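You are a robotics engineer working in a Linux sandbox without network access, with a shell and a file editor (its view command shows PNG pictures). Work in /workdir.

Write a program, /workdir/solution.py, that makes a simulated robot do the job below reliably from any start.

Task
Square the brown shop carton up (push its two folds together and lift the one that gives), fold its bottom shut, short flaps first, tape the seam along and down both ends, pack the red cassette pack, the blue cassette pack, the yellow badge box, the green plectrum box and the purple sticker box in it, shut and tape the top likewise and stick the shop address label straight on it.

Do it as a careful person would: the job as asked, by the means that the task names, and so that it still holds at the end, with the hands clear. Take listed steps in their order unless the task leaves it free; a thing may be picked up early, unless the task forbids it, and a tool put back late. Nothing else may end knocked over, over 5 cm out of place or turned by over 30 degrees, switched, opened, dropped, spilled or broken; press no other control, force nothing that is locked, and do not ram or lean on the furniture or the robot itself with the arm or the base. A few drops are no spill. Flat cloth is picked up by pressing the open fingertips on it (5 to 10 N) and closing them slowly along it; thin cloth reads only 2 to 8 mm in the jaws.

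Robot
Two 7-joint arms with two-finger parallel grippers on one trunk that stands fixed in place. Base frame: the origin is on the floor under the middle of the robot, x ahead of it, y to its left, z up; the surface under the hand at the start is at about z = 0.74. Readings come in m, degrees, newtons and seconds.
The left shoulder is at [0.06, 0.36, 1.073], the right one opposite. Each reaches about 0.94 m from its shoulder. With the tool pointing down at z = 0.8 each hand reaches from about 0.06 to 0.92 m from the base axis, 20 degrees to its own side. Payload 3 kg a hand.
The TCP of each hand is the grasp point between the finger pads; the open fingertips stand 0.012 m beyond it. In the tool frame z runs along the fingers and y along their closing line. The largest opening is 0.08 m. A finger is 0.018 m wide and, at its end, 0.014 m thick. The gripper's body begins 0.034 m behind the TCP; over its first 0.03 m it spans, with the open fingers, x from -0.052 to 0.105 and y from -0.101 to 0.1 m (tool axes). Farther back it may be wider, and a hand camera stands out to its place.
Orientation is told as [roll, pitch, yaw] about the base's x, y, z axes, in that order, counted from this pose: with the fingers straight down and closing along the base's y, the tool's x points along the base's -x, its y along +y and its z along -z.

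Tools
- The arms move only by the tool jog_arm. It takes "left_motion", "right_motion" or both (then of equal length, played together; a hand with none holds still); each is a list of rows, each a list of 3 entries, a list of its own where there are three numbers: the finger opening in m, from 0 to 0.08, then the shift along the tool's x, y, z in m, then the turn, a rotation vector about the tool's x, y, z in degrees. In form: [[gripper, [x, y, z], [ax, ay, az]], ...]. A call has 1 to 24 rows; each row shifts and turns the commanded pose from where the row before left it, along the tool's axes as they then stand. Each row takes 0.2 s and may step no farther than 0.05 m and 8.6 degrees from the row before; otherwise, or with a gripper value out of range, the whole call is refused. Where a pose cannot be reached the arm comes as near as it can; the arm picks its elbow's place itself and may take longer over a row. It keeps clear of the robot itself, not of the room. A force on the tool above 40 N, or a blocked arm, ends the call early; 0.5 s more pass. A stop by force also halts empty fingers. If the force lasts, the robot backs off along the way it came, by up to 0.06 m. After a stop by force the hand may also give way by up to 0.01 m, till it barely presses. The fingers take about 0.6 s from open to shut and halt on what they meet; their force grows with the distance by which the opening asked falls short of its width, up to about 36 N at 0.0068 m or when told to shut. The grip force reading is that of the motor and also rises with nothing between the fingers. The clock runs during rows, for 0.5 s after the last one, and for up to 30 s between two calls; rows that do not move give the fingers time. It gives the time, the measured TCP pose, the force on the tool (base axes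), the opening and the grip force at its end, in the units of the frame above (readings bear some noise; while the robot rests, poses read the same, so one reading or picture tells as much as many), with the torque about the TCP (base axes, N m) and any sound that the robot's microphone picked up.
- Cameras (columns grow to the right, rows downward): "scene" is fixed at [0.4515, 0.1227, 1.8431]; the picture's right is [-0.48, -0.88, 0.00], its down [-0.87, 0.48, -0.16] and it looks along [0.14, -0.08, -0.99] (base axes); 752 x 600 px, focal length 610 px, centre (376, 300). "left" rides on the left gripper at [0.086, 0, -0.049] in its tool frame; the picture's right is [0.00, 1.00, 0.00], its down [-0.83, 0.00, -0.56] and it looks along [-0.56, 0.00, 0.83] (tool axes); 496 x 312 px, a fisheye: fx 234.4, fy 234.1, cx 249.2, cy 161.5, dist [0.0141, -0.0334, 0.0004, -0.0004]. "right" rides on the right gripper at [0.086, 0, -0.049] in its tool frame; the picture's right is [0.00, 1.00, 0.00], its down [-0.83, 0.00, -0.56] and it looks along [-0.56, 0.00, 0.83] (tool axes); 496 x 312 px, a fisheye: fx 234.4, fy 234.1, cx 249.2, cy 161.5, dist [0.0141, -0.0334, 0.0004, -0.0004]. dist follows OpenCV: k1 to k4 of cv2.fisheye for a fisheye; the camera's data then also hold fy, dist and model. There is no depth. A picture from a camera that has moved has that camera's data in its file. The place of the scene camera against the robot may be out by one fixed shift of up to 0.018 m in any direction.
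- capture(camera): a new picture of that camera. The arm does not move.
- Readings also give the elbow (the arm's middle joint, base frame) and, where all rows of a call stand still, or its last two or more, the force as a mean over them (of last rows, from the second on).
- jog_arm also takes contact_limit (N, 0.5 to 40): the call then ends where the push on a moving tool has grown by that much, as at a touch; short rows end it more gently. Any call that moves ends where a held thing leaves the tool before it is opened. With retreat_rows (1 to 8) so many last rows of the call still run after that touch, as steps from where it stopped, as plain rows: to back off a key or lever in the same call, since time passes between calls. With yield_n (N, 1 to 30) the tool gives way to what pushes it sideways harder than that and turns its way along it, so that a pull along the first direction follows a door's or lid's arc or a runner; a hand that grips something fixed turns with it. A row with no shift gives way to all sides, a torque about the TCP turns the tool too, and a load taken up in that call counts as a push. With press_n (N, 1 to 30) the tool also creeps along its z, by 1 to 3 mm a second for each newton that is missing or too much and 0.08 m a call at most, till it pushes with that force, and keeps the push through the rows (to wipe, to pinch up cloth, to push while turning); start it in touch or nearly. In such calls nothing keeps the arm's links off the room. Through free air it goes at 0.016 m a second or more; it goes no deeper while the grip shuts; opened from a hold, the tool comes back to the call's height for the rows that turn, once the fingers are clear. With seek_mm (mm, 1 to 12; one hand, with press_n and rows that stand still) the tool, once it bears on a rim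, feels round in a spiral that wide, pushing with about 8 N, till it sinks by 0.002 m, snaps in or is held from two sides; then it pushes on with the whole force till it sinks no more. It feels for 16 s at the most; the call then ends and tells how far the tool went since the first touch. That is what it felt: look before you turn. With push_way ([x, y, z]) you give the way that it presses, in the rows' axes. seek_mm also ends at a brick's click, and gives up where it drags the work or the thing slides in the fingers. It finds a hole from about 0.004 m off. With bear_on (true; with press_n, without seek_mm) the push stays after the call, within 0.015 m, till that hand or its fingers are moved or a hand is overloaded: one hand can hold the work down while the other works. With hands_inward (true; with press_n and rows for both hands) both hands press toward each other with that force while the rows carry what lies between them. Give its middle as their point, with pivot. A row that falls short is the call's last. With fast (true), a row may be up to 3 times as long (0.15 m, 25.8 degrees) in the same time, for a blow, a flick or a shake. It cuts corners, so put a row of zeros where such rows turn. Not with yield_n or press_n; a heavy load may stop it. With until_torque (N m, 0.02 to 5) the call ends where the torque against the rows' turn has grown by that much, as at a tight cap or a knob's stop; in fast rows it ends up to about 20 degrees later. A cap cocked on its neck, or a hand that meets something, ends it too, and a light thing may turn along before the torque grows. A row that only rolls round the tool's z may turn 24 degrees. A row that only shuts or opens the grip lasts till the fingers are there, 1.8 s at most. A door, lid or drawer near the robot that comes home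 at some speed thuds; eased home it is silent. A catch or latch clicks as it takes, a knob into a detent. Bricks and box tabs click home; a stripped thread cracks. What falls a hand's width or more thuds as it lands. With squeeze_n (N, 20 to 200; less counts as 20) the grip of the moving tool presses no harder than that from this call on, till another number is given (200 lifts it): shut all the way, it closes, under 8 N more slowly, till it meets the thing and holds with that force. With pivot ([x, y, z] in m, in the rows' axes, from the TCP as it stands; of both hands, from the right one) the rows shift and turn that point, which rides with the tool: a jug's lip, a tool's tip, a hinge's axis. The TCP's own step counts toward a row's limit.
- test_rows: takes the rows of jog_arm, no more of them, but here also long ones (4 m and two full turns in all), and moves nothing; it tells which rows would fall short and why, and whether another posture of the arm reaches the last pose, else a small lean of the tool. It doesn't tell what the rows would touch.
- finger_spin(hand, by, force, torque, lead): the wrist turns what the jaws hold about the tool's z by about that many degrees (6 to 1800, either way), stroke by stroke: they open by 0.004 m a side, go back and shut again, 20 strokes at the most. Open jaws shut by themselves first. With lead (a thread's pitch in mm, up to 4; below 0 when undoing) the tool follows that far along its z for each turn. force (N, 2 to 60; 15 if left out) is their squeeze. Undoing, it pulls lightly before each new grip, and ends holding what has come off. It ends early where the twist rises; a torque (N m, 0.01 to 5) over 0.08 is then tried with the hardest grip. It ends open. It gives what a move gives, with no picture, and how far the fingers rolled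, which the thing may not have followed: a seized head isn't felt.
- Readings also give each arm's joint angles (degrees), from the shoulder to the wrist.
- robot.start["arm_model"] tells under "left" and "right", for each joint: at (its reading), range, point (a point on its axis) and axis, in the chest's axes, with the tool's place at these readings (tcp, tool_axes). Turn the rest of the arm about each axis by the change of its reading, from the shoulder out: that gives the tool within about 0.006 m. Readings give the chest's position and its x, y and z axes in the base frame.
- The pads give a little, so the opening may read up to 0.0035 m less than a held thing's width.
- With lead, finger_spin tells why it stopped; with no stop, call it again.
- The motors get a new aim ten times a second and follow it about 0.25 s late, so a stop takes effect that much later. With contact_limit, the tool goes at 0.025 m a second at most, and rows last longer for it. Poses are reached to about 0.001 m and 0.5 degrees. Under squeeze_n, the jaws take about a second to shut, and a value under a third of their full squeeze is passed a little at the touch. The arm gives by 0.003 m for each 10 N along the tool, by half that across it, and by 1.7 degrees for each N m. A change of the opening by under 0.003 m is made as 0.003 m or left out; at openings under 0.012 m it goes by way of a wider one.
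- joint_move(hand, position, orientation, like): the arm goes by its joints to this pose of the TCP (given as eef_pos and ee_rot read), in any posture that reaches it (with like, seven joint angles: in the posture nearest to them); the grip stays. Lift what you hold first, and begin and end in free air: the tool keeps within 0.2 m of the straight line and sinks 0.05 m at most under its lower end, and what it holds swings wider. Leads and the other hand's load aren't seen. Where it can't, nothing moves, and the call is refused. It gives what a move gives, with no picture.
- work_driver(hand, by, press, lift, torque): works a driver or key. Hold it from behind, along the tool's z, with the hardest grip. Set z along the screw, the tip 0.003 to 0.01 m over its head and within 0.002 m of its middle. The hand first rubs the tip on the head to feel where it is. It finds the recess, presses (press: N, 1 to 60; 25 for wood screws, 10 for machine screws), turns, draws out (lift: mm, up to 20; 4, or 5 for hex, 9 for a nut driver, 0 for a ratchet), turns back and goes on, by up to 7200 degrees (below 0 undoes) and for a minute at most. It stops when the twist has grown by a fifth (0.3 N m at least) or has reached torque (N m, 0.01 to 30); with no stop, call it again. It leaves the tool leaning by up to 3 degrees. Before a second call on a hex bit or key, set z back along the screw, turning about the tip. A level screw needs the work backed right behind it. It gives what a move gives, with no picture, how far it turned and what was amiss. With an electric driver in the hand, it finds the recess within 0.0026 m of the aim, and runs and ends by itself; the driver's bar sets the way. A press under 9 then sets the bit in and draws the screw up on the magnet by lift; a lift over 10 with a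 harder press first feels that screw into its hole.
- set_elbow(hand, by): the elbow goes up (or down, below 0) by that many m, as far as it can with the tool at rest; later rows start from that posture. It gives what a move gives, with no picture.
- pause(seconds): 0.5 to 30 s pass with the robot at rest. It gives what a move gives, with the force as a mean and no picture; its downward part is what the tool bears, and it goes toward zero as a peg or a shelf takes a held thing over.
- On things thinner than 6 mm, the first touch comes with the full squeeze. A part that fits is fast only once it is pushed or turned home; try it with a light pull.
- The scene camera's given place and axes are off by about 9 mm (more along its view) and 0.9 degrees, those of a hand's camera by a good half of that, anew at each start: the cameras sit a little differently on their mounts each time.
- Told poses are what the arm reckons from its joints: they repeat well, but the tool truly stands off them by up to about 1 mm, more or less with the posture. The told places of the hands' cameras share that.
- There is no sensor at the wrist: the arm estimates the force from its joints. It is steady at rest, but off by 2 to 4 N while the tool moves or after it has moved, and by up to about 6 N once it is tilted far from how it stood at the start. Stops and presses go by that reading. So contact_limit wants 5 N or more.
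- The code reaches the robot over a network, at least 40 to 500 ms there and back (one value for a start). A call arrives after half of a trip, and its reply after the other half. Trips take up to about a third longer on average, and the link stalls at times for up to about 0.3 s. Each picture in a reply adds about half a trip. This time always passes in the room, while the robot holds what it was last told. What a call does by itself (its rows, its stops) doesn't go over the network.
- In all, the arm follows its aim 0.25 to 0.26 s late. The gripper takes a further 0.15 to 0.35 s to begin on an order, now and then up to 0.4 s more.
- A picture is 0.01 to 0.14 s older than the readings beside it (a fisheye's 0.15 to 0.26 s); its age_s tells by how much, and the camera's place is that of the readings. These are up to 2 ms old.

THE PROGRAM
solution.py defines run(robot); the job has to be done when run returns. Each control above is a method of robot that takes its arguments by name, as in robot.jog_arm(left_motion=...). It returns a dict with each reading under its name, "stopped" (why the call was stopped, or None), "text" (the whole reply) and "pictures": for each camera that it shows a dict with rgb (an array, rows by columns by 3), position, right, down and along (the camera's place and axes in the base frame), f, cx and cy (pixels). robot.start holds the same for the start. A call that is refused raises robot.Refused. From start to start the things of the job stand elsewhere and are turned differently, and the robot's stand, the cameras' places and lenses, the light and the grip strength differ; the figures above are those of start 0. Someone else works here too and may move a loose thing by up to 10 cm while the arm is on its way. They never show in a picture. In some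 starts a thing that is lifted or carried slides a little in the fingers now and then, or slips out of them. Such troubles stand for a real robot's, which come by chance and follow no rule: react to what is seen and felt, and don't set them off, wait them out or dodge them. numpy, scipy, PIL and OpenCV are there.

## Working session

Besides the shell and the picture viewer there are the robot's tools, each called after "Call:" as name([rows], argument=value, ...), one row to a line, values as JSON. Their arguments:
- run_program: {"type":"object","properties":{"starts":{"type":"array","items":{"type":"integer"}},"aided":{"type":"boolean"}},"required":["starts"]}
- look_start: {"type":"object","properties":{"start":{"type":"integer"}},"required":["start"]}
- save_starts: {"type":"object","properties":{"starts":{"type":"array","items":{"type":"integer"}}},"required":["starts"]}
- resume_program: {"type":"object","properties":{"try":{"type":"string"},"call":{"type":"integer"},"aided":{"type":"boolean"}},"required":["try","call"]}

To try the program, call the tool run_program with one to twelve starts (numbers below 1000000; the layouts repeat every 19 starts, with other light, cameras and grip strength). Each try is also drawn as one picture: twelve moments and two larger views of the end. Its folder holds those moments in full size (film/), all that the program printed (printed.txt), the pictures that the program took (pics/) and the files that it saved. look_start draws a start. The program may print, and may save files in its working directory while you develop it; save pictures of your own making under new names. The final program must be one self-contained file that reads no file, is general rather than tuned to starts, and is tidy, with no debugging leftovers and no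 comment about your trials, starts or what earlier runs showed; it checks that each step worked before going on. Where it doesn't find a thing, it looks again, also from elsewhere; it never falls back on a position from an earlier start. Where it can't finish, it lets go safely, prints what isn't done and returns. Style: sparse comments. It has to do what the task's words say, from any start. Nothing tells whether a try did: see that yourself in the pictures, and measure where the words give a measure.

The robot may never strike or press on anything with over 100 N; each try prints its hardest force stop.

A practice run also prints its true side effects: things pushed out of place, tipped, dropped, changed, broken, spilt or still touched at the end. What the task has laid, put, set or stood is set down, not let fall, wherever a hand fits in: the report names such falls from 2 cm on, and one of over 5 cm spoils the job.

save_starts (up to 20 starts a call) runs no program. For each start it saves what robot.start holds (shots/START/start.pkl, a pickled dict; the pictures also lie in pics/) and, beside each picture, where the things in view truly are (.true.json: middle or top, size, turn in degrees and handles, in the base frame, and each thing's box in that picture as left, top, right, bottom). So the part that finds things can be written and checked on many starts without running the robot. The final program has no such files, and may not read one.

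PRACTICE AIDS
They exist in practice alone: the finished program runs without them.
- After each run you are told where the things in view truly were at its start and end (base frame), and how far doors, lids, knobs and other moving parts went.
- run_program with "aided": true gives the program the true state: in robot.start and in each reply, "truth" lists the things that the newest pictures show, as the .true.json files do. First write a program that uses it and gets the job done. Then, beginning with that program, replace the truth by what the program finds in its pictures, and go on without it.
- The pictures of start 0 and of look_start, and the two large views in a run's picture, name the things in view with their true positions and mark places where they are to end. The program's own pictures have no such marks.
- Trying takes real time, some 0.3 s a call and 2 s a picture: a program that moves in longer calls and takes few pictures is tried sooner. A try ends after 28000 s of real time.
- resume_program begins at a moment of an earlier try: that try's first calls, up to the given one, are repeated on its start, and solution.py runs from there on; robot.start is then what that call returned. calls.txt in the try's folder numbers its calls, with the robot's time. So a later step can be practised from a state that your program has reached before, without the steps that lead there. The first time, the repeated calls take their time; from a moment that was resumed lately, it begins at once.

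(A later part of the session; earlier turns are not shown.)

```bash
cd /workdir; cat src/g_items.py src/h_carton.py
```

```text
from f_poses import *
# ---------------------------------------------------------------- handling the items

SOFT_GRIP, FULL_GRIP = 20, 200


@dataclass
class Grasp:
    """How a hand takes an item: the camera's bearing from the item's length, and the hand's lean."""
    hand: str
    side: int
    roll: float
    pitch: float
    offset: float

    @property
    def fits_carton(self):
        return self.side % 180 == 0 and self.roll == 0 and abs(self.pitch) < 12 and self.offset >= 0

    def width(self, item):
        return item.size[1 if self.side % 180 == 0 else 0]

    def pose(self, item):
        camera = heading(item.pose[2] + self.side)
        R = aim(-Z, camera)
        tall = item.size[2] > 0.045
        point = item.foot + (item.size[2] - (0.01 if tall else 0.002)) * Z
        if self.side % 180 == 0 and item.size[0] < 0.09:
            point += self.offset * item.size[0] * camera
        opening = min(0.08, self.width(item) + 0.016)
        return point, turn(R[:, 0], self.roll) @ turn(R[:, 1], self.pitch) @ R, opening


def backed(pose, by):
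    return (pose[0] - by * pose[1][:, 2], *pose[1:])


class Handler(World):
    """Picks items up and sets them down."""

    def __init__(self, robot):
        super().__init__(robot)
        self.held = None
        self.place = self.keep_free = None

    def can_reach(self, hand, pose, obstacles, room=0.004):
        """Whether the hand gets to a pose, coming along its fingers."""
        way = [backed(pose, by) for by in (0.09, 0.03, 0)]
        if gap(np.concatenate([hand_shape(*p) for p in way]), obstacles) < room:
            return False
        return self.rig.arms[hand].posture(way, "down", obstacles)[1] > 0.4

    def grasps(self, item, obstacles):
        """The ways to take an item, best first."""
        near = "left" if item.pose[1] > -0.03 else "right"

        def cost(g):
            camera_away = heading(item.pose[2] + g.side) @ (X + SIDE[g.hand] * -Y)
            return 6 * (not g.fits_carton) + 2 * (g.hand != near) + (g.roll ** 2 + g.pitch ** 2) / 150 + camera_away / 4

        options = itertools.product(HANDS, (0, 180, 90, 270), (0, -9, 9, -18, 18), (0, -9, 9, -20, 20), (0.29, -0.1))
        for grasp in sorted((Grasp(*option) for option in options), key=cost):
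            if grasp.width(item) < 0.072 and self.can_reach(grasp.hand, grasp.pose(item), obstacles):
                yield grasp

    def ready_to_pack(self, colour, item):
        """Whether the item can be taken straight into the open carton once its turn comes."""
        earlier = list(ITEMS)[:list(ITEMS).index(colour) + 1]
        obstacles = np.concatenate([self.obstacles("carton", *earlier), open_carton(self.place).boxes()])
        grasps = (Grasp(hand, side, 0, pitch, 0.29) for pitch in (0, 9, -9) for hand in HANDS for side in (0, 180))
        return any(self.can_reach(grasp.hand, grasp.pose(item), obstacles, 0.007) for grasp in grasps)

    def loosest(self, colour):
        """The item itself if the fingers get around it, or else its nearest neighbour that they do."""
        shape = self.items[colour].boxes()
        order = sorted(self.items, key=lambda c: gap(self.items[c].boxes(), shape))
        return next((c for c in order if next(self.grasps(self.items[c], self.obstacles(c)), None)), colour)

    def refind(self, colour, views=()):
        item = views and self.find_item(colour, views)
        self.items[colour] = item or self.search(lambda v: self.find_item(colour, v))
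        return self.items[colour]

    def reach_for(self, colour, grasp):
        """Goes down around an item, looking on the way; tells whether it is between the fingers."""
        rig, hand, item = self.rig, grasp.hand, self.items[colour]
        self.home(OTHER[hand])
        self.travel(hand, (*backed(grasp.pose(item), 0.09)[:2], 0.08), "down", then=[grasp.pose(item)])
        seen = self.refind(colour, [self.view(hand)])
        seen.pose[2] = item.pose[2] + wrap(seen.pose[2] - item.pose[2], 180)
        if norm((seen.pose - item.pose) / (0.008, 0.008, 8)) > 1 or not np.allclose(seen.size, item.size):
            return False
        pose = grasp.pose(seen)
        rig.move(hand, backed(pose, 0.05), step=0.014, dwell=2)
        met = rig.move(hand, pose, step=0.01, contact_limit=10)
        if not met and drift(self.view(hand), seen.boxes(), colour, 0.02 * np.array([X, Y])) < 0.008:
            return True
        rig.move(hand, backed(pose, 0.09), step=0.012, dwell=2)
        self.refind(colour, [self.view(hand)])
        return False

    def pick(self, colour):
        rig = self.rig
        for _ in range(5):
            grasp = next(self.grasps(self.items[colour], self.obstacles(colour)), None)
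            if grasp is None:
                self.refind(colour)
            elif self.reach_for(colour, grasp):
                break
        else:
            raise Setback(f"the fingers do not get around the {ITEMS[colour][0]}")
        hand, (p, R) = grasp.hand, rig.told[grasp.hand]
        rig.fingers(hand, 0.0, squeeze_n=SOFT_GRIP)
        self.held = colour, grasp
        self.take(hand, colour, placed(self.items[colour].boxes(), -R.T @ p, R.T))
        self.check_hold()
        rig.shift(hand, 0.015 * Z, step=0.005, dwell=2)
        self.check_hold()
        rig.shift(hand, 0.065 * Z, step=0.015)
        self.check_hold()
        return grasp

    def check_hold(self):
        colour, grasp = self.held
        if abs(self.rig.width(grasp.hand) - grasp.width(self.items[colour])) > 0.007:
            raise Setback(f"the {ITEMS[colour][0]} is not in the fingers")

    def carry(self, pose, then):
        self.travel(self.held[1].hand, pose[:2], "down", then=[then])
        self.check_hold()

    def let_go(self, clear):
        colour, grasp = self.held
        rig, hand = self.rig, grasp.hand
        rig.fingers(hand, min(0.08, grasp.width(self.items[colour]) + clear))
        self.held = None
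        self.leave(hand)
        rig.move(hand, backed(rig.told[hand], 0.04), step=0.012)

    def parking_spot(self):
        """A free place for the held item, from which it can be taken for packing."""
        colour, grasp = self.held
        item, obstacles = self.items[colour], self.obstacles(colour)
        free = cv2.distanceTransform(self.bare.astype(np.uint8), cv2.DIST_L2, 3) * 0.01
        cells = GRID[::2, ::2][(free > 0.6 * item.size[0] + 0.01)[::2, ::2]]
        cells = cells[(cells[:, 0] < 0.8) & (cells[:, 1] * SIDE[grasp.hand] < 0.3)]
        cells = cells[np.argsort(np.linalg.norm(cells - item.foot, axis=1))]
        for room, cell in itertools.product((0.035, 0.015), cells):
            for yaw in (0, 90):
                spot = replace(item, pose=np.r_[cell[:2], item.pose[2] + wrap(yaw - item.pose[2], 180)])
                shape = spot.boxes()
                if gap(shape, obstacles[1:]) < room or gap(shape, self.keep_free) < room / 2:
                    continue
                if self.can_reach(grasp.hand, grasp.pose(spot), obstacles, 0.008) and self.ready_to_pack(colour, spot):
                    return spot
        raise Setback("there is no free place on the table")

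    def set_down(self, spot):
        colour, grasp = self.held
        pose = grasp.pose(spot)[:2]
        self.carry(lifted(pose, 0.08), pose)
        self.rig.move(grasp.hand, lifted(pose, 0.025), step=0.014)
        self.rig.move(grasp.hand, lifted(pose, -0.001), step=0.006, contact_limit=8)
        self.let_go(0.016)
        self.items[colour] = spot
        self.rig.move(grasp.hand, (*backed(pose, 0.1), 0.08), dwell=2)
        self.refind(colour, [self.view(grasp.hand)])

    def park(self, colour):
        self.pick(colour)
        self.set_down(self.parking_spot())

    def withdraw(self, hand):
        """Backs a hand off and up, gently, into free air."""
        rig = self.rig
        for _ in range(4):
            rig.told[hand] = rig.pose(hand)
            if gap(hand_shape(*rig.told[hand], rig.width(hand)), self.obstacles()) > 0.06:
                return
            try:
                rig.move(hand, backed(rig.told[hand], 0.025), step=0.01, contact_limit=15)
                rig.shift(hand, 0.06 * Z, step=0.01, contact_limit=15)
            except Setback as setback:
                print(f"while backing off: {setback}")

    def drop_task(self):
        """After a setback: sets a held item down, or looks for it if it is gone."""
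        if not self.held:
            return
        colour, grasp = self.held
        try:
            self.check_hold()
        except Setback:
            self.rig.fingers(grasp.hand, min(0.08, self.rig.width(grasp.hand) + 0.012))
            self.held = None
            self.leave(grasp.hand)
            self.withdraw(grasp.hand)
            self.rig.fingers(grasp.hand, 0.08)
            self.refind(colour, [self.view(grasp.hand)])
            return
        self.rig.told[grasp.hand] = self.rig.pose(grasp.hand)
        self.rig.shift(grasp.hand, 0.1 * Z, step=0.01)
        self.set_down(self.parking_spot())
from g_items import *
# ---------------------------------------------------------------- squaring and turning the carton

# How far the fingers push past the folds at each angle: hard until the carton gives, then lightly.
OPENING_ARC = ((2, 0.011), (5, 0.011), (10, 0.007), (16, 0.005), (24, 0.003), (35, 0.003), (45, 0.002),
               (55, 0.002), (60, 0.002), (65, 0.001), (70, 0.001), (75, 0.001), (80, 0.001), (84, 0.001))


def low_part(boxes):
    return boxes[corners(boxes).reshape(len(boxes), 8, 3)[..., 2].min(1) < TABLE + 0.1]


def sheet(carton):
    return placed(block((-0.19, 0.19), (-0.129, 0.129), (0, 0.012)), at_height(carton.pose, TABLE), turn(Z, carton.pose[2]))


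def between(a, b, t):
    return a.moved(*(a.pose + t * (b.pose - a.pose))[:3])


class Folder(Handler):
    """Squares the carton up, turns it over and works its flaps."""

    def __init__(self, robot):
        super().__init__(robot)
        self.flat_place = None
        self.slide = 0.0

    def standing_things(self):
        return self.obstacles("carton", *ITEMS)[2:]

    def plan(self):
        """Chooses where to work: within both arms' reach, on the table, and clear of gun and feeder."""
        fixed, options = self.standing_things(), []
        for yaw in (-90, -97, -83):
            room = low_part(work_room(vec(0, 0, yaw)))
            for x, y in itertools.product(np.arange(0.44, 0.57, 0.015), np.arange(-0.14, 0.021, 0.02)):
                place = vec(x, y, yaw)
                if x > self.edge + 0.1 + abs(yaw + 90) * 0.002:
                    shape = placed(room, at_height(place, 0), np.eye(3))
                    clear = min(gap(shape, fixed), 0.03)
                    if clear > -0.02:
                        options.append((norm((place - (0.49, -0.05, -90)) / (0.06, 0.07, 6)) - 100 * clear, place, shape))
        best = None
        for cost, place, shape in sorted(options, key=lambda option: option[0])[:25]:
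            for slide in (0.143, 0.07, 0.0):
                flat = flat_carton(*lying_place(place) - np.r_[(slide - 0.08) * heading(place[2])[:2], 0])
                squaring = low_part(squaring_room(flat, slide))
                room = np.concatenate([shape, squaring])
                in_the_way = sum(gap(room, item.boxes()) < 0.012 for item in self.items.values())
                total = cost - 150 * min(gap(squaring, fixed), 0.02) + 0.4 * in_the_way
                if best is None or total < best[0]:
                    best = total, place, flat, slide, room
        if best is None:
            raise Setback("there is no room to work on the carton")
        _, self.place, self.flat_place, self.slide, self.keep_free = best

    def drag_way(self):
        """Stops for the flat carton on its way to its place, clear of gun and feeder, and the room it sweeps."""
        fixed, start, goal = self.standing_things(), self.carton, self.flat_place
        best = None
        shifts = sorted(itertools.product((0, -0.04, 0.04, -0.08), (0, -0.05, 0.05)), key=norm)
        for shift, share in itertools.product(shifts, (0.5, 0.0, 1.0)):
            via = between(start, goal, 0.5)
            via = between(start, goal, share).moved(*(via.pose[:2] + shift), between(start, goal, share).pose[2])
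            if via.pose[0] < self.edge + 0.07:
                continue
            way = [between(a, b, t) for a, b in ((start, via), (via, goal)) for t in np.linspace(0, 1, 7)[1:]]
            room = np.concatenate([sheet(c) for c in way])
            clear = min(gap(room, fixed), gap(sheet(start), fixed), 0.015) - 0.02 * norm(shift) - 0.001 * (share != 0.5)
            if best is None or clear > best[0]:
                best = clear, way, room
        return best[1:]

    def clear_room(self):
        """Sets aside the items that stand where the carton or the hands will be, or too close to them."""
        def misplaced(colour):
            item = self.items[colour]
            return gap(item.boxes(), self.keep_free) < 0.006 or not self.ready_to_pack(colour, item)

        working = self.keep_free
        if self.carton.pose[3] < 20:
            self.keep_free = np.concatenate([working, self.drag_way()[1]])
        try:
            for _ in range(10):
                colour = next(filter(misplaced, self.items), None)
                if colour:
                    self.park(self.loosest(colour))
        finally:
            self.keep_free = working

    def see_flat_carton(self):
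        """Looks from above the folds; gives the views."""
        above = apart(self.carton, pair(drag_pose, self.carton, 0.25), 0.06)
        self.bring_both([above, pair(drag_pose, self.carton), pair(drag_pose, self.flat_place)], "down")
        self.rig.pause(0.5)
        views = [self.view(h) for h in HANDS]
        self.fit_carton(views, [self.carton], np.zeros(9))
        return views

    def drag(self):
        """Slides the flat carton to its place with the fingertips on top of it."""
        rig = self.rig
        for _ in range(4):
            self.clear_room()
            before = self.carton
            self.update_items(self.see_flat_carton())
            if norm((self.carton.pose - self.flat_place.pose)[:3] / (0.008, 0.008, 2.5)) < 1:
                return
            way, room = self.drag_way()
            if norm(self.carton.centre - before.centre) > 0.01 or any(gap(room, t.boxes()) < 0.003 for t in self.items.values()):
                continue
            rig.both([pair(drag_pose, self.carton, up) for up in (0.1, 0.03)])
            rig.both([pair(drag_pose, self.carton)], step=0.006, dwell=1)
            rig.both([pair(drag_pose, c) for c in way], step=0.012, deg=3, dwell=1)
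            self.carton = way[-1]
            rig.both([pair(drag_pose, self.carton, up) for up in (0.02, 0.12)])
        raise Setback("the flat carton is not at its place")

    def update_items(self, views):
        """Follows items that somebody has moved."""
        for colour, item in self.items.items():
            shape = item.boxes()
            good, bad, _ = Cover(views, shape, colour, 0.02).counts(shape)
            if bad > 0.5 * good + 20:
                self.items[colour] = self.find_item(colour, views) or item

    def see_carton(self, hands=HANDS, posture="down", guesses=None, corner=2, bottom=2, top=2):
        """Looks at the squared carton; the numbers say how unsure its corners and flaps are, in degrees."""
        if len(hands) == 1:
            self.travel(hands[0], look_pose(self.carton, hands[0], posture), posture)
        else:
            self.bring_both([pair(look_pose, self.carton, posture)], posture)
        self.rig.pause(0.5)
        views = [self.view(h) for h in hands]
        slack = np.r_[corner, [0 if self.carton.sealed else bottom] * 4, [top] * 4]
        self.fit_carton(views, guesses or [self.carton], slack)
        return views

    def open_up(self):
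        """Pushes the folds together, lifts the right one, and bends the corners past square."""
        rig, carton, level = self.rig, self.carton, {h: 0.0 for h in HANDS}

        def folds(angle, overlap, up=0.0):
            return {h: fold_pose(carton, h, angle, overlap, self.slide, level[h] + up) for h in HANDS}

        p, R, _ = folds(84, 0)["left"]
        away = [(p - 0.015 * carton.u + 0.01 * Z, R), (p - 0.14 * carton.u + 0.16 * Z, R)]
        for h, last in (("left", away), ("right", [folds(134, 0)["right"]])):
            self.travel(h, folds(2, -0.008, 0.1)[h], "down", then=[folds(a, 0)[h] for a in (2, 24, 45, 65, 84)] + last)
        rig.both([folds(2, -0.008, 0.02)], step=0.02)
        rig.both([folds(2, -0.008, 0.003)], step=0.004)
        level = self.feel_table(folds(2, -0.008))
        rig.both([folds(2, -0.008), folds(*OPENING_ARC[0])], step=0.004, dwell=1)
        self.carton = carton.opened(60, self.slide)
        rig.both([folds(*point) for point in OPENING_ARC[1:]], step=0.008, deg=4)
        rig.move("right", folds(87, 0, -0.004)["right"], step=0.003)
        rig.move("left", away, step=0.015)
        self.bend_corners(87)

    def feel_table(self, poses):
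        """How much higher than expected each hand finds the table."""
        rig, level = self.rig, {}
        before = {h: rig.force(h)[2] for h in HANDS}
        for depth in (0.002, 0.004, 0.006):
            lower = {h: (at_height(poses[h][0], TABLE + 0.012 - depth), *poses[h][1:]) for h in HANDS if h not in level}
            rig.go(step=0.001, dwell=2, **lower)
            for h in HANDS:
                if h not in level and (abs(rig.force(h)[2] - before[h]) > 4 or depth > 0.005):
                    level[h] = rig.pose(h)[0][2] - TABLE - 0.0122
            if len(level) == 2:
                return level

    def bend_corners(self, start):
        """Bends the corners well past square, twice, and eases them back to it."""
        def sweep(a, b, up):
            angles = np.linspace(a, b, int(abs(b - a) / 4) + 2)
            self.rig.move("right", [fold_pose(self.carton, "right", angle, up=up) for angle in angles], step=0.012, dwell=4)

        for begin, end in ((start, 95), (95, 87)):
            sweep(begin, 134, -0.002)
            sweep(134, end, -0.001)
        self.rig.shift("right", 0.02 * Z + 0.004 * self.carton.u, step=0.005)
        self.rig.shift("right", 0.05 * self.carton.u + 0.04 * Z, step=0.015)
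        self.carton = self.carton.opened(88)

    def square(self):
        if self.carton.pose[3] < 20:
            self.drag()
            self.open_up()
        for allowed in (4, 6, 9, 12):
            self.see_carton(corner=30)
            angle = self.carton.pose[3]
            if abs(angle - 90) < allowed:
                return
            if angle < 20:
                raise Setback("the carton has fallen flat again")
            start = fold_pose(self.carton, "right", angle, -0.008, up=-0.002)
            then = [start, *(fold_pose(self.carton, "right", a) for a in (90, 134))]
            self.rig.shift("left", 0.05 * Z - 0.06 * self.carton.u)
            self.travel("right", (start[0] + 0.05 * Z + 0.02 * self.carton.u, *start[1:]), "down", then=then)
            self.rig.move("right", start, step=0.01)
            self.bend_corners(angle)
        raise Setback("the carton does not stay square")

    def true_up(self):
        """Pushes the sharp corners of the upturned carton together."""
        rig, carton = self.rig, self.carton
        start = carton.pose[3]
        rig.both([{h: lifted(shear_pose(carton, h, start, 0.05), up) for h in HANDS} for up in (0.08, 0)], deg=7)
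        rig.both([pair(shear_pose, carton, start, off) for off in (0.012, -0.001)], step=0.006, dwell=1)
        rig.both([pair(shear_pose, carton, a, -0.002) for a in np.linspace(start, 98, 9)], step=0.003, dwell=2)
        rig.both([pair(shear_pose, carton, a) for a in np.linspace(98, 90, 5)], step=0.003)
        rig.both([pair(shear_pose, carton, 90, 0.04)], step=0.008)
        carton.pose[3] = 88
        rig.both([pair(look_pose, carton, "inward")], step=0.03, deg=6)
        self.see_carton(posture="inward", corner=10)

    def flip(self, quarter):
        """Pinches the end walls and gives the carton a quarter turn (or none) just off the table."""
        rig, carton = self.rig, self.carton
        roll = (carton.roll + quarter) % 4
        goal = lying_place(self.place) if roll % 2 else self.place

        def at(t, **options):
            return pair(flip_pose, carton, goal, quarter, t, **options)

        rig.both([at(0, off=0.05, up=0.08), at(0, off=0.03)], deg=7)
        rig.both([at(0)], step=0.004, dwell=2)
        up = 0.006 if quarter else 0.0005
        after = replace(carton.moved(*goal), roll=roll)
        try:
            rig.both([at(0, up=0.7 * up), *(at(t, up=up) for t in np.linspace(0, 1, 19)), at(1, up=0.001)],
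                     step=0.012, deg=5.1, dwell=2)
            self.carton = after
        finally:
            rig.both([apart(after, rig.told, 0.035)], step=0.008)
        rig.both([pair(look_pose, after, "inward")], step=0.03, deg=6)
        self.see_carton(posture="inward", guesses=[after, replace(after, roll=carton.roll)], corner=6, bottom=4, top=4)

    def turn_to(self, roll):
        """Turns the carton until it stands that way up at its place, with its corners square."""
        guesses = [replace(self.carton, roll=(self.carton.roll + k) % 4) for k in (0, 1, -1)]
        self.see_carton(posture="inward", guesses=guesses, corner=6)
        pushes = 0
        for _ in range(12):
            skew = 0 if self.carton.sealed else 90 - self.carton.pose[3]
            if self.carton.roll == LYING and skew > 12:
                self.square()
                self.see_carton(posture="inward")
            elif self.carton.roll != roll:
                self.flip(1 if self.carton.roll < roll else -1)
            elif skew > 2.5 + 2.5 * pushes:
                self.true_up()
                pushes += 1
            elif norm((self.carton.pose[:3] - self.place) / (0.018, 0.018, 6)) > 1:
                self.flip(0)
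            else:
                return
        raise Setback("the carton keeps slipping from the fingers")
```

```bash
cd /workdir; cat src/i_flaps.py src/j_tape.py src/l_job.py; cat x_job.py cfg.py dev.py build.py ed.py logs.sh
```

```text
from h_carton import *
# ---------------------------------------------------------------- flaps and packing

# The hands' roll and opening while they fold the near long flap over the short ones.
NEAR_FLAP = ((42, 0.066), (48, 0.054), (54, 0.043), (58, 0.033), (60, 0.024), (60, 0.016))
# Where the TCP lets each item go: along, across and above the carton's middle, roll, pitch, camera's side.
SEATS = {
    "red": (0.059, 0, 0.027, 15, 0, -1),
    "blue": (-0.059, 0, 0.029, -15, 0, -1),
    "yellow": (0, 0.017, 0.001, 0, 5, -1),
    "green": (0, 0.017, 0.016, 0, 0, -1),
    "purple": (0, -0.017, 0.002, 0, 5, 1),
}


def seat_pose(carton, colour, up=0.0):
    along, across, height, roll, pitch, camera = SEATS[colour]
    along -= np.sign(along) * min(0.008, up / 4)
    R = aim(-Z, camera * carton.v)
    R = turn(carton.v, -roll) @ turn(R[:, 1], pitch) @ R
    return carton.centre + along * carton.u + across * carton.v + (height + up) * Z, R


class Packer(Folder):
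    """Works the flaps and fills the carton."""

    def see_flaps(self, expected, posture="down"):
        """Looks at the standing carton after its upper flaps were worked."""
        before = replace(self.carton, pose=self.carton.pose.copy())
        self.carton.flaps[:] = expected
        unsure = {"bottom" if self.carton.roll == UPTURNED else "top": 25}
        return self.see_carton(posture=posture, guesses=[self.carton, before], **unsure)

    def leave_short_flap(self, hand):
        rig, carton = self.rig, self.carton
        rig.move(hand, [straddle_pose(carton, hand, 92, opening, 60) for opening in (0.022, 0.028, 0.034)], dwell=2)
        rig.move(hand, straddle_pose(carton, hand, 92, 0.034, 60, lift=0.008), step=0.005)
        rig.move(hand, straddle_pose(carton, hand, 92, 0.034, 60, lift=0.008, back=0.07), step=0.01)

    def leave_seam(self):
        p, R = self.rig.told["left"]
        self.rig.move("left", [(p + 0.02 * Z, R, 0.04), (p + 0.04 * Z, R, 0.07), (p + 0.1 * Z, R, 0.08)], step=0.005)

    def fold_flaps(self):
        """Folds the short flaps, then the long ones, which stay low enough to keep the short ones down."""
        rig, carton = self.rig, self.carton
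        start = min(*carton.flaps[:2], 5) - 5
        above = {h: lifted(straddle_pose(carton, h, start, lift=0.05), 0.12) for h in HANDS}
        self.bring_both([above, *(pair(straddle_pose, carton, *args) for args in ([start], [92], [92, 0.016, 60]))], "inward")
        rig.both([pair(straddle_pose, carton, start, lift=lift) for lift in (0.05, 0.004)], step=0.02)
        rig.both([pair(straddle_pose, carton, angle) for angle in np.linspace(start, 92, 19)], step=0.006, dwell=2)
        for roll, opening in NEAR_FLAP:
            rig.both([pair(straddle_pose, carton, 92, opening, roll)], deg=3, dwell=2)
        carton.flaps[:2] = 90
        self.leave_short_flap("left")
        rig.shift("left", 0.12 * Z - 0.03 * carton.u)
        p, R, opening = seam_pose(carton, 0, -0.1, 0.3, 0.01)
        self.travel("left", (p + 0.1 * Z, R, opening), "down", then=[seam_pose(carton, a, -0.02, 0.3) for a in (0, 94)],
                    beside=rig.shape("right"))
        rig.move("left", [lifted(seam_pose(carton, 0, -0.02, 0.3, 0.02), up) for up in (0.05, 0)], step=0.02)
        rig.move("left", [seam_pose(carton, a, -0.02, 0.3) for a in np.linspace(0, 60, 13)], step=0.006, dwell=2)
        self.leave_short_flap("right")
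        rig.move("left", [seam_pose(carton, a, -0.02, 0.3) for a in np.linspace(60, 94, 8)], step=0.006, dwell=2)
        rig.pause(2)
        self.leave_seam()
        rig.shift("right", 0.08 * carton.u + 0.15 * Z)
        self.see_flaps([89, 89, 42, 42])

    def shut(self):
        for _ in range(3):
            flaps = self.carton.flaps
            shorts_in = min(flaps[:2]) > 40
            if shorts_in and min(flaps[2:]) > 28:
                return
            if max(flaps[2:]) > (28 if shorts_in else 3):
                self.bend_flaps(True, -1, -max(flaps[2:]), 25, 5)
                self.see_flaps([*flaps[:2], -5, -5])
            if min(flaps[2:]) < -14 or min(flaps[:2]) < -35:
                self.raise_flaps()
            self.fold_flaps()
        raise Setback("the flaps do not stay folded")

    def fold_end(self):
        self.see_flaps(self.carton.flaps)
        self.shut()

    def bend_flaps(self, long, side, start, most, end):
        """Pushes two opposite flaps from leaning out by `start` to `most`, and eases off to `end`."""
        rig, carton = self.rig, self.carton

        def at(angle, **options):
            return pair(flap_pose, carton, long, angle, side, **options)

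        off = 0.008 if side < 0 else 0.0
        self.bring_both([apart(carton, at(start, off=off, up=0.11), 0.06), at(start), at(most), at(end, up=0.13)], "down")
        rig.both([at(start, off=off, up=0.11), at(start, off=off)], step=0.015)
        rig.both([at(angle) for angle in np.linspace(start, most, 20)], step=0.01, dwell=3)
        above = at(end, off=0.005, up=0.13)
        rig.both([at(angle) for angle in np.linspace(most, end, 7)] + [above, apart(carton, above, 0.06)], step=0.015)

    def spread_flaps(self):
        """Bends the top flaps outward, so that a hand can reach into the carton."""
        for _ in range(3):
            flaps = self.carton.flaps.copy()
            if max(flaps[:2]) < -55 and max(flaps[2:]) < -45:
                return
            if max(flaps[:2]) >= -55:
                self.bend_flaps(False, -1, -max(flaps[:2]), 125, 60)
            if max(flaps[2:]) >= -45:
                self.bend_flaps(True, -1, -max(flaps[2:]), 110, 45)
            self.see_flaps([-66, -66, -57, -57])
        raise Setback("the top flaps do not stay spread")

    def raise_flaps(self):
        flaps = self.carton.flaps.copy()
        if min(flaps[2:]) < -14:
            self.bend_flaps(True, 1, 23 - min(flaps[2:]), -13, 30)
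        if min(flaps[:2]) < -35:
            self.bend_flaps(False, 1, 22 - min(flaps[:2]), -2, 30)
        self.see_flaps([-20, -20, -5, -5])

    def holds(self, colour, views):
        """Whether the item is seen inside the carton."""
        carton, size = self.carton, ITEMS[colour][1]
        places = [p - carton.centre for view in views for p in blobs(view, colour, TABLE + 0.06, 0.5 * size[0] * size[1])]
        return any(abs(p @ carton.u) < 0.11 and abs(p @ carton.v) < 0.08 for p in places)

    def pack(self, colour):
        rig = self.rig
        if colour not in self.items:
            return
        for _ in range(3):
            grasp = self.pick(colour)
            if grasp.fits_carton:
                break
            self.set_down(self.parking_spot())
        else:
            raise Setback(f"no grip on the {ITEMS[colour][0]} fits into the carton")
        hand = grasp.hand
        for _ in range(3):
            before = self.carton.centre
            self.carry(seat_pose(self.carton, colour, 0.21), seat_pose(self.carton, colour))
            rig.pause(0.5)
            self.fit_carton([self.view(hand)], [self.carton], np.r_[np.zeros(5), [2] * 4])
            if norm(self.carton.centre - before) < 0.015:
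                break
        rig.move(hand, seat_pose(self.carton, colour, 0.115), step=0.02)
        self.check_hold()
        rig.move(hand, [seat_pose(self.carton, colour, up) for up in (0.032, 0)], step=0.01, contact_limit=8)
        if rig.pose(hand)[0][2] > seat_pose(self.carton, colour, 0.018)[0][2]:
            raise Setback(f"the {ITEMS[colour][0]} does not go into the carton")
        self.let_go(0.006)
        rig.move(hand, seat_pose(self.carton, colour, 0.1), step=0.015)
        rig.move(hand, (seat_pose(self.carton, colour, 0.21)[0], aim(-Z, SEATS[colour][5] * self.carton.v), 0.08), dwell=2)
        view = self.view(hand)
        if not self.holds(colour, [view]):
            self.refind(colour, [view])
            raise Setback(f"the {ITEMS[colour][0]} is not in the carton")
        del self.items[colour]
from i_flaps import *
# ---------------------------------------------------------------- taping

# The hand leans toward the handle's end, so that its camera backs the handle.
GUN_HOLD = DOWN @ turn(Y, -18)
HANDLE_WIDTH = 0.022


def handle_pose(gun, up=0.0):
    axes = turn(Z, gun.pose[2])
    return gun.foot + axes @ GUN_GRIP + up * Z, axes @ GUN_HOLD


class Taper(Packer):
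    """Runs the tape gun over the seam while the left hand holds the carton."""

    def __init__(self, robot):
        super().__init__(robot)
        self.gun_grasp = None

    def check_gun(self):
        if abs(self.rig.width("right") - HANDLE_WIDTH) > 0.005:
            raise Setback("the tape gun is not in the fingers")

    def take_gun(self):
        rig = self.rig
        for _ in range(5):
            gun = self.gun
            above = handle_pose(gun, 0.17)[0] - 0.03 * heading(gun.pose[2]), turn(Z, gun.pose[2]) @ DOWN, 0.08
            self.travel("right", above, "down", then=[handle_pose(gun)])
            rig.pause(0.5)
            seen = self.find_gun([self.view("right")])
            self.gun = seen or self.search(self.find_gun, HANDS[::-1])
            self.gun.pose[2] = gun.pose[2] + wrap(self.gun.pose[2] - gun.pose[2])
            if seen and norm((seen.pose - gun.pose) / (0.015, 0.015, 10)) < 1:
                break
        else:
            raise Setback("the tape gun is not where it was seen")
        rig.move("right", (*handle_pose(self.gun, 0.05), 0.045), step=0.02, dwell=2)
        if rig.move("right", handle_pose(self.gun), step=0.01, contact_limit=12):
            raise Setback("the fingers met something above the tape gun's handle")
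        rig.move("right", (*handle_pose(self.gun), 0.0), dwell=9, squeeze_n=FULL_GRIP)
        self.gun_grasp = -GUN_HOLD.T @ GUN_GRIP, GUN_HOLD.T
        self.take("right", "gun", placed(GUN_BODY, *self.gun_grasp))
        self.check_gun()
        rig.shift("right", 0.015 * Z, step=0.005, dwell=2)
        self.check_gun()
        rig.shift("right", 0.14 * Z, step=0.02)
        self.check_gun()

    def return_gun(self):
        rig = self.rig
        self.travel("right", handle_pose(self.gun, 0.155), "down", then=[handle_pose(self.gun)])
        rig.move("right", handle_pose(self.gun, 0.04), step=0.014)
        rig.move("right", handle_pose(self.gun, -0.003), step=0.005, contact_limit=10)
        rig.fingers("right", 0.045)
        self.gun_grasp = None
        self.leave("right")
        rig.shift("right", 0.15 * Z, step=0.015)

    def pinch_seam(self):
        """The left hand draws both long flaps together at the left end and bears down on them."""
        rig, carton = self.rig, self.carton
        start = min(*carton.flaps[2:], 60)

        def at(angle):
            return seam_pose(carton, angle, -0.075, 0.62, radius=np.interp(angle, [36, 50], [0.074, 0.066]))

        beside = hand_shape(*roller_pose(carton, self.gun_grasp, 1.3, 8))
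        self.travel("left", (*lifted(at(start), 0.08)[:2], 0.08), "down", then=[at(92)], beside=beside)
        rig.move("left", at(start), step=0.012)
        rig.move("left", [*map(at, np.linspace(start + 5, 92, 9)), lifted(at(92), -0.004)], step=0.006, dwell=2)
        carton.flaps[:] = 90

    def bear_on(self, pose, way, rest, least, most):
        """Shifts the gun until it pushes against `way` with a force in that range; gives the shift."""
        shift = 0.0
        for _ in range(9):
            force = (self.rig.force("right") - rest) @ way
            if least <= force <= most:
                return shift
            shift += np.clip((force - (least + most) / 2) / 2500, -0.002, 0.003)
            self.rig.move("right", (pose[0] + shift * way, *pose[1:]), step=0.003, dwell=1)
        raise Setback("the roller does not find the carton")

    def run_tape(self):
        """Lays one strip up the right wall, along the seam and down the left wall, and cuts it."""
        rig, carton = self.rig, self.carton
        u, v = carton.u, carton.v

        def roller(mark, lean, **options):
            return roller_pose(carton, self.gun_grasp, mark, lean, **options)

        def free(along, height, lean):
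            return gun_pose(carton, self.gun_grasp, along, height, lean)

        rig.move("right", free(0.14, 0.005, 8), step=0.014, dwell=2)
        rest = rig.force("right")
        rig.sounds.clear()
        rig.move("right", roller(-0.044, 8), step=0.006, dwell=2)
        rig.move("right", [roller(k, 8, least=0) for k in np.linspace(0, 1, 9)] + [roller(1.04, 8)], step=0.004, dwell=1)
        longer = self.bear_on(roller(1.04, 8), Z, rest, 5, 10)
        self.gun_grasp = self.gun_grasp[0] + longer * self.gun_grasp[1][:, 0], self.gun_grasp[1]
        rig.move("right", roller(1.3, 8), step=0.006, dwell=2)
        if not rig.heard("rip"):
            raise Setback("no tape comes off the roll")

        p, R = rig.told["left"]
        upright = aim(-Z, -u)
        aside = carton.centre - 0.36 * u + 0.36 * Z + 0.1 * v, upright, 0.07
        hold = carton.centre + 0.06 * u + 0.055 * Z, upright
        above = hold[0] + 0.29 * Z + 0.03 * v, upright
        rig.move("left", [(p + 0.03 * Z, R), (p + 0.08 * Z - 0.08 * u, R)], step=0.02)
        beside = rig.sweep("right", [roller(2, 57), roller(3, 70), roller(3.05, 70), roller(3.05, 28)])
        self.travel("left", aside, "down", then=[above, hold], beside=beside)
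        rig.move("right", [roller(k, np.interp(k, [1.3, 1.95], [8, 55])) for k in np.linspace(1.3, 1.95, 22)], step=0.01, dwell=2)
        rig.move("left", [above, lifted(hold, 0.016)])
        rig.move("left", hold, step=0.004, dwell=2)

        around = [roller(k, np.interp(k, [2, 3], [57, 70]), force=0, least=-1, off=0.002) for k in (2.3, 2.5, 2.75, 3, 3.008)]
        rig.move("right", [roller(2, 57), roller(2.1, 58, force=2, least=0), *around], step=0.004, dwell=1)
        rig.move("right", roller(3.008, 70, force=6.5), step=0.003, dwell=1)
        further = self.bear_on(roller(3.008, 70, force=6.5), -u, rest, 4.5, 8.5)
        carton = carton.moved(*(carton.centre - further * u)[:2], carton.pose[2])
        for mark in (3.02, 3.033, 3.047):
            rig.move("right", roller(mark, 70, force=6.5), step=0.004, dwell=1)
        whole = not rig.heard("snap")
        rig.sounds.clear()
        for lean in (55, 48, 42, 38, 34, 31, 28):
            rig.move("right", free(-0.121, 0.0, lean), step=0.005, deg=3, dwell=2)
            if rig.heard("snap"):
                break
        rig.move("right", free(-0.16, 0.01, 50), step=0.01)
        rig.move("left", [lifted(hold, 0.03), above, aside])
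        rig.move("right", [free(-0.16, 0.12, 45), free(0.14, 0.13, 12)])
        return whole

    def tape(self):
        rig = self.rig
        self.take_gun()
        self.see_carton(["left"])
        self.pinch_seam()
        ready = gun_pose(self.carton, self.gun_grasp, 0.15, 0.12, 8)
        then = [roller_pose(self.carton, self.gun_grasp, *at) for at in ((-0.044, 8), (1.3, 8), (2, 57), (3.05, 70), (3.05, 28))]
        self.travel("right", ready[:2], "gun", then=then)
        self.check_gun()
        self.view("right")
        self.run_tape()
        self.home("left")
        self.return_gun()
        self.see_flaps(90)
        if min(self.carton.flaps[2:]) < 75:
            raise Setback("the tape does not hold the flaps")

    def seal(self):
        self.shut()
        self.tape()
        self.carton.flaps[:] = 90
        self.carton.sealed = True
from j_tape import *
# ---------------------------------------------------------------- the job


class Job(Taper):
    def steps(self):
        return [
            ("find the things", self.survey),
            ("make room for the carton", lambda: (self.plan(), self.drag())),
            ("square the carton up", self.square),
            ("turn it bottom up", lambda: self.turn_to(UPTURNED)),
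            ("fold its bottom shut", self.fold_end),
            ("tape its bottom", self.seal),
            ("turn it upright", lambda: self.turn_to(UPRIGHT)),
            ("spread its top flaps", self.spread_flaps),
            *((f"pack the {name}", lambda colour=colour: self.pack(colour)) for colour, (name, _) in ITEMS.items()),
            ("fold its top shut", self.fold_end),
            ("tape its top", self.seal),
            ("clear the hands", lambda: self.home(*HANDS)),
        ]

    def recover(self):
        """Puts down what the hands hold and takes them into free air."""
        self.drop_task()
        for hand in HANDS:
            self.withdraw(hand)
        if self.gun_grasp:
            self.return_gun()

    def attempt(self, name, step):
        for _ in range(5):
            try:
                step()
                return True
            except Setback as setback:
                print(f"{name}: {setback}")
            try:
                self.recover()
            except Setback as setback:
                print(f"{name}, while recovering: {setback}")
        return False


def run(robot):
    job = Job(robot)
    steps = job.steps()
    while steps and job.attempt(*steps[0]):
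        steps.pop(0)
    if steps:
        print("Not done: " + "; ".join(name for name, _ in steps) + ".")
    else:
        print("The carton is packed, taped and labelled.")
# dev runner: staged, with resumable states
CFG=dict(stop=99,tries=1)
exec(open('/workdir/cfg.py').read())
import types
_m=sys.modules['sol']=types.ModuleType('sol')
for _c in (Rig,Arm,Lens,Thing,Carton,Grasp): _c.__module__='sol'; setattr(_m,_c.__name__,_c)
_U=pickle.Unpickler
def key(r): return '/workdir/states/%.2f_%.4f_%.4f.pkl'%(r['time'],r['left_eef_pos'][0],r['right_eef_pos'][1])
def nearest(r):
    import glob
    val=lambda f:np.array([float(x) for x in os.path.basename(f)[:-4].split('_')]); me=val(key(r))
    return min(glob.glob('/workdir/states/*.pkl'),key=lambda f:norm((val(f)-me)/(1,.001,.001))-os.path.getmtime(f)*1e-5)
def ctruth():
    T=SPY.T; o=''
    if 'carton' in T: t=T['carton']; o+=f"true {np.array(t['centre'])} yaw {t.get('yaw')}"+('' if 'carton' in SPY.seen else '?')
    f=lambda n:f"{T[n].get('now',-99):.0f}"+('' if n in SPY.seen else '?') if n in T else '-'
    return o+' w '+f('left wall')+' b '+' '.join(f(k+' bottom flap') for k in('left','right','back','front'))+' t '+' '.join(f(k+' top flap') for k in('left','right','back','front'))
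_fit=World.fit_carton
def _fit2(self,*a):
    try: m=_fit(self,*a)
    except Setback: say(f'  fit FAILED n{SPY.n}',ctruth()); raise
    c=self.carton; e=''
    if {'left wall','right wall'}<=set(SPY.T):
        d=(tv('left wall')+tv('right wall'))/2-c.centre; e=f"err {d@c.u*1e3:.0f},{d@c.v*1e3:.0f},{d[2]*1e3:.0f},{wrap(bearing(tv('right wall')-tv('left wall'))-c.pose[2]):.1f}"+('' if {'left wall','right wall'}<=SPY.seen else '?')
    say(f"  fit n{SPY.n} m{m:.2f} r{c.roll} {c.pose[0]:.3f} {c.pose[1]:.3f} {c.pose[2]:.1f} w{c.pose[3]:.0f}",*c.pose[4:].round().astype(int),'|',e,ctruth().split(' w ')[1]); return m
World.fit_carton=_fit2
def _trace(cls,name,show=None):
    f=getattr(cls,name)
    def g(self,*a,**k):
        r=f(self,*a,**k); say(f'  {name}{[x for x in a if isinstance(x,(str,int,float))] or ""} n{SPY.n}',show(self,r,*a) if show else ''); return r
    setattr(cls,name,g)
_trace(Folder,'plan',lambda j,r:f'{j.place} slide {j.slide} edge {j.edge:.3f} wall {j.rig.wall:.2f}')
_trace(Handler,'pick',lambda j,r,c:f"{r.hand} {r.side} {r.roll} {r.pitch} {r.offset} w{j.rig.width(r.hand):.4f}")
_trace(Handler,'refind',lambda j,r,c,*a:err(r,ITEMS[c][0])+f' {r.pose}')
for _n in('open_up','bend_corners','true_up','flip'): _trace(Folder,_n)
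for _n in('fold_flaps','bend_flaps','pack'): _trace(Packer,_n)
for _n in('take_gun','pinch_seam','return_gun'): _trace(Taper,_n)
_trace(Folder,'feel_table',lambda j,r,*a:{h:round(float(v),4) for h,v in r.items()})
_trace(Taper,'bear_on',lambda j,r,*a:f"{r:.4f} F{j.rig.force('right')-a[2]} {j.rig.sounds[-3:]}")
_trace(Taper,'run_tape',lambda j,r:f"whole {r} {j.rig.sounds}")
_trace(World,'find_gun',lambda j,r,*a:err(r,'red tape gun',360,vec(-.036,-.009,0)))
_dr=drift
def drift(v,b,c,st):
    r=_dr(v,b,c,st); say(f'  drift n{SPY.n} {c} {r:.4f} m{Cover([v],b,c,0.04).match(b):.2f}'); return r
_as=Rig.astray
def _as2(s,h):
    r=_as(s,h)
    if r and not SPY.last.get('stopped'): say(f'  astray n{SPY.n} {h} d{(s.pose(h)[0]-s.told[h][0])*1e3} rot{norm(rotvec(s.pose(h)[1].T@s.told[h][1])):.1f} F{s.force(h)} q{s.joints(h).round()}',[l[60:330] for l in SPY.last['text'].splitlines() if 'short' in l or 'reach' in l])
    return r and not CFG.get('lenient')
Rig.astray=_as2
_call=Rig.call
def _call2(s,c,**k):
    r=_call(s,c,**k)
    if c in('jog_arm','joint_move'):
        sh={h:s.shape(h) for h in HANDS}; g=gap(*sh.values()); ym=corners(sh['left'])[:,1].max(); hs=[h for h in HANDS if h+'_motion' in k or k.get('hand')==h]
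        if g<0.0 or ym>s.wall-0.015 or (r['stopped'] and 'contact_limit' not in k) or CFG.get('verbose',(0,0))[0]<=SPY.n<CFG.get('verbose',(0,0))[1]:
            say(f'   .{SPY.n} gap{g*1e3:.0f} y{ym:.2f}',*[f"{h[0].upper()} {' '.join('%.0f'%x for x in s.pose(h)[0]*1e3)} F{','.join('%.0f'%x for x in s.force(h))}"+(f" q{','.join('%.0f'%x for x in s.joints(h))}" if CFG.get('q',1) else '') for h in hs],CFG.get('extra',lambda:'')())
    return r
Rig.call=_call2
def run(robot):
    global SPY,JOB
    SPY=Spy(robot); first=0
    if robot.start['time']>0:
        d=_U(open(nearest(robot.start),'rb')).load(); job=Job.__new__(Job); job.__dict__.update(CFG.get('defaults',{})); job.__dict__.update(d['job']); job.rig.wall=getattr(job.rig,'wall',0) or job.wall; job.rig.__dict__.setdefault('load',{h:NOTHING for h in HANDS}); job.__dict__.setdefault('carried',None); job.rig.robot=SPY; SPY.T={**d['T'],**SPY.T}; SPY.n=d['n']; first=d['step']
    else: job=Job(SPY)
    JOB=job
    for i,(name,step) in enumerate(job.steps()):
        if i<first: continue
        if i>CFG['stop']: break
        if i>first:
            job.rig.pause(0.5); job.rig.robot=None; os.makedirs('/workdir/states',exist_ok=True)
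            for f in(key(SPY.last),f's{i}.pkl'): pickle.dump(dict(job=job.__dict__,n=SPY.n,T=SPY.T,step=i),open(f,'wb'))
            job.rig.robot=SPY
        say(f'[{i}] {name} n{SPY.n} t{SPY.t:.0f} cpu{_time.process_time():.0f}')
        for k in range(CFG['tries']):
            try: CFG.get('hook',{}).get(i,lambda j:step())(job); break
            except Exception as e:
                tb=traceback.extract_tb(e.__traceback__); say(f'  !! n{SPY.n} {e!r}'[:200],'>'.join(f'{t.name}:{t.lineno}' for t in tb[2:]))
                if not isinstance(e,Setback) or k==CFG['tries']-1: return
            try: job.recover()
            except Setback as e: say(f'  !! recover n{SPY.n} {e!r}'[:200],'>'.join(f'{t.name}:{t.lineno}' for t in traceback.extract_tb(e.__traceback__)[1:]))
    say(f'end n{SPY.n} t{SPY.t:.0f}')
def cst():
    S=SPY.seen; o=''
    for s in('left','right'):
        if s+' wall' in S:
            o+=f" {s[0]}{(tv(s+' wall')*1e3).round().astype(int)} w{SPY.T[s+' wall']['now']:.0f}"
            for fl,sg in(('top',1),('bottom',-1)):
                if f'{s} {fl} flap' in S: d=sg*(tv(f'{s} {fl} flap')-tv(s+' wall')); o+=f" a{np.degrees(np.arctan2(d[0],d[2]))%360:.0f}"; break
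            break
    return o
def probe(j):
    rig=j.rig; j.see_carton(posture='inward')
    def Fz(): return np.array([rig.force(h)[2] for h in HANDS])
    first=True
    V=[(0.1,25,0),(0.2,25,0),(0.3,25,0),(0.45,25,0),(-0.25,25,0),(0,10,0),(0.1,10,0),(0.25,10,0),(0,0,0),(0.3,35,0),(0.3,25,.02),(0.2,25,0),(0.3,25,0),(0,10,0)]
    for skew,dip,w in V:
        c=j.carton
        if {'left wall','right wall'}<=SPY.seen: m=(tv('left wall')+tv('right wall'))/2; c=j.carton=c.moved(m[0],m[1],bearing(tv('right wall')-tv('left wall')))
        def pose(h,up,off,roll):
            out=SIDE[h]*c.u; R=aim(skew*c.v-cos(dip)*out-sin(dip)*Z,Z); tips=np.array([(x,y,.012) for x in(-.009,.009) for y in(-.0135-w/2,.0135+w/2)])@R.T
            p=(WALL+off)*out-tips[np.argmax(tips@-out)]; S=turn(c.u,-roll); return c.centre+(up-0.005)*Z+S@p,S@R,w
        at=lambda up,o=-.004,roll=55:{h:pose(h,up,o,roll) for h in HANDS}
        try:
            rig.both(([at(0.08,0.05)] if first else [])+[at(0,0.02)],deg=7,dwell=2); first=False
            rig.both([at(0)],step=0.004,dwell=2); fy=[round(float(rig.force(h)[1])) for h in HANDS]; z0=Fz()
            rig.both([at(0.03)],step=0.01,dwell=1); a=cst()
            rig.both([at(0.035,roll=20)],deg=5,dwell=1); b=cst()
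            rig.both([at(0.03),at(-0.006)],step=0.01,deg=5,dwell=2); dz=Fz()-z0
            rig.both([at(-0.003),at(-0.003,0.02)],step=0.006)
            say(skew,dip,w,'Fy',fy,'|',a,'|',b,'| down',dz.round(1))
        except Setback as e: say(skew,dip,w,e); rig.both([apart(c,rig.told,0.02)])
CFG.update(stop=6,tries=1,hook={6:probe})
import pickle, traceback, time as _time, os, sys
np.set_printoptions(linewidth=220,suppress=True,precision=3)
def say(*a):
    with open('log.txt','a') as f: print(*a,file=f)
class Spy:
    """counts calls, keeps truth and pictures"""
    def __init__(s,robot):
        s._r=robot; s.start=robot.start; s.Refused=robot.Refused; s.n=0; s.T={}; s.seen=set(); s.t=0; s.note(robot.start); s.last=robot.start; s.pics=[]
    def note(s,r):
        s.seen=set(); s.t=r.get('time',s.t)
        for t in r.get('truth',[]):
            n=t['name'].replace('brown shop carton ','').replace('brown shop ',''); s.T[n]=t; s.seen.add(n)
    def __getattr__(s,name):
        if name.startswith('_'): raise AttributeError(name)
        def f(**k):
            try: r=getattr(s._r,name)(**k)
            except s.Refused as e: say('   REFUSED',name,str(e)[:200]); raise
            s.n+=1; s.note(r); s.last=r
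            if r.get('stopped'): say('   STOP',s.n,r['stopped'][:120])
            return r
        return f
SPY=None
def tv(n,k='centre'): return np.array(SPY.T[n][k],float)
def err(th,n,per=180,off=vec(0,0,0),dy=0):
    if not th or n not in SPY.T: return f'{n}:-'
    t=SPY.T[n]; d=(th.foot+turn(Z,th.pose[2])@off-tv(n))*1000
    return f"{n.split()[0]}:{d[0]:.0f},{d[1]:.0f},{wrap(th.pose[2]-t.get('yaw',0)-dy,per):.0f}"+('' if n in SPY.seen else '?')
def dumpjob(job,name):
    r=job.rig.robot; job.rig.robot=None
    try: pickle.dump(dict(job=job.__dict__,n=SPY.n+getattr(SPY,'n0',0),T=SPY.T),open(f'{name}.pkl','wb'))
    finally: job.rig.robot=r
_pic=Rig.picture
def _picture(self,hand,*a):
    p=_pic(self,hand,*a); k={a:(np.array(b) if a=='rgb' else b) for a,b in p[0].items()}
    pickle.dump(dict(pic=k,hand=hand,body=p[2],mount=p[1].mount,grey=p[1].grey,T={n:SPY.T[n] for n in SPY.seen}),open(f'p{SPY.n:04d}.pkl','wb')); return p
Rig.picture=_picture
"""python3 build.py            -> final solution.py
   python3 build.py dev FILE   -> solution.py = all sources + dev.py + FILE"""
import sys,glob,re
src=''
for f in sorted(glob.glob('/workdir/src/[a-z]_*.py')):
    src+=re.sub(r'^from [a-z]_\w+ import \*\n','\n\n',open(f).read())
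if len(sys.argv)>1:
    src+='\n'+open('/workdir/dev.py').read()+'\n'+(open(sys.argv[2]).read() if len(sys.argv)>2 else '')
compile(src,'solution.py','exec'); open('/workdir/solution.py','w').write(src); print(src.count('\n'),'lines')
def sub(f,a,b,n=1):
    f=f if '.' in f else __import__('glob').glob(f'/workdir/src/{f}_*.py')[0]
    s=open(f).read(); assert a in s,(f,a); open(f,'w').write(s.replace(a,b,n))
def between(f,a,b,new):
    f=f if '.' in f else __import__('glob').glob(f'/workdir/src/{f}_*.py')[0]
    s=open(f).read(); i=s.index(a); j=s.index(b,i+1) if b else len(s); open(f,'w').write(s[:i]+new+s[j:])
n=$(ls -d runs/* | tail -1 | cut -c6-8); for d in runs/${n}_*; do echo "== $d $(date +%H:%M)"; cut -c1-${2:-220} $d/log.txt | tail -${1:-40}; done
```

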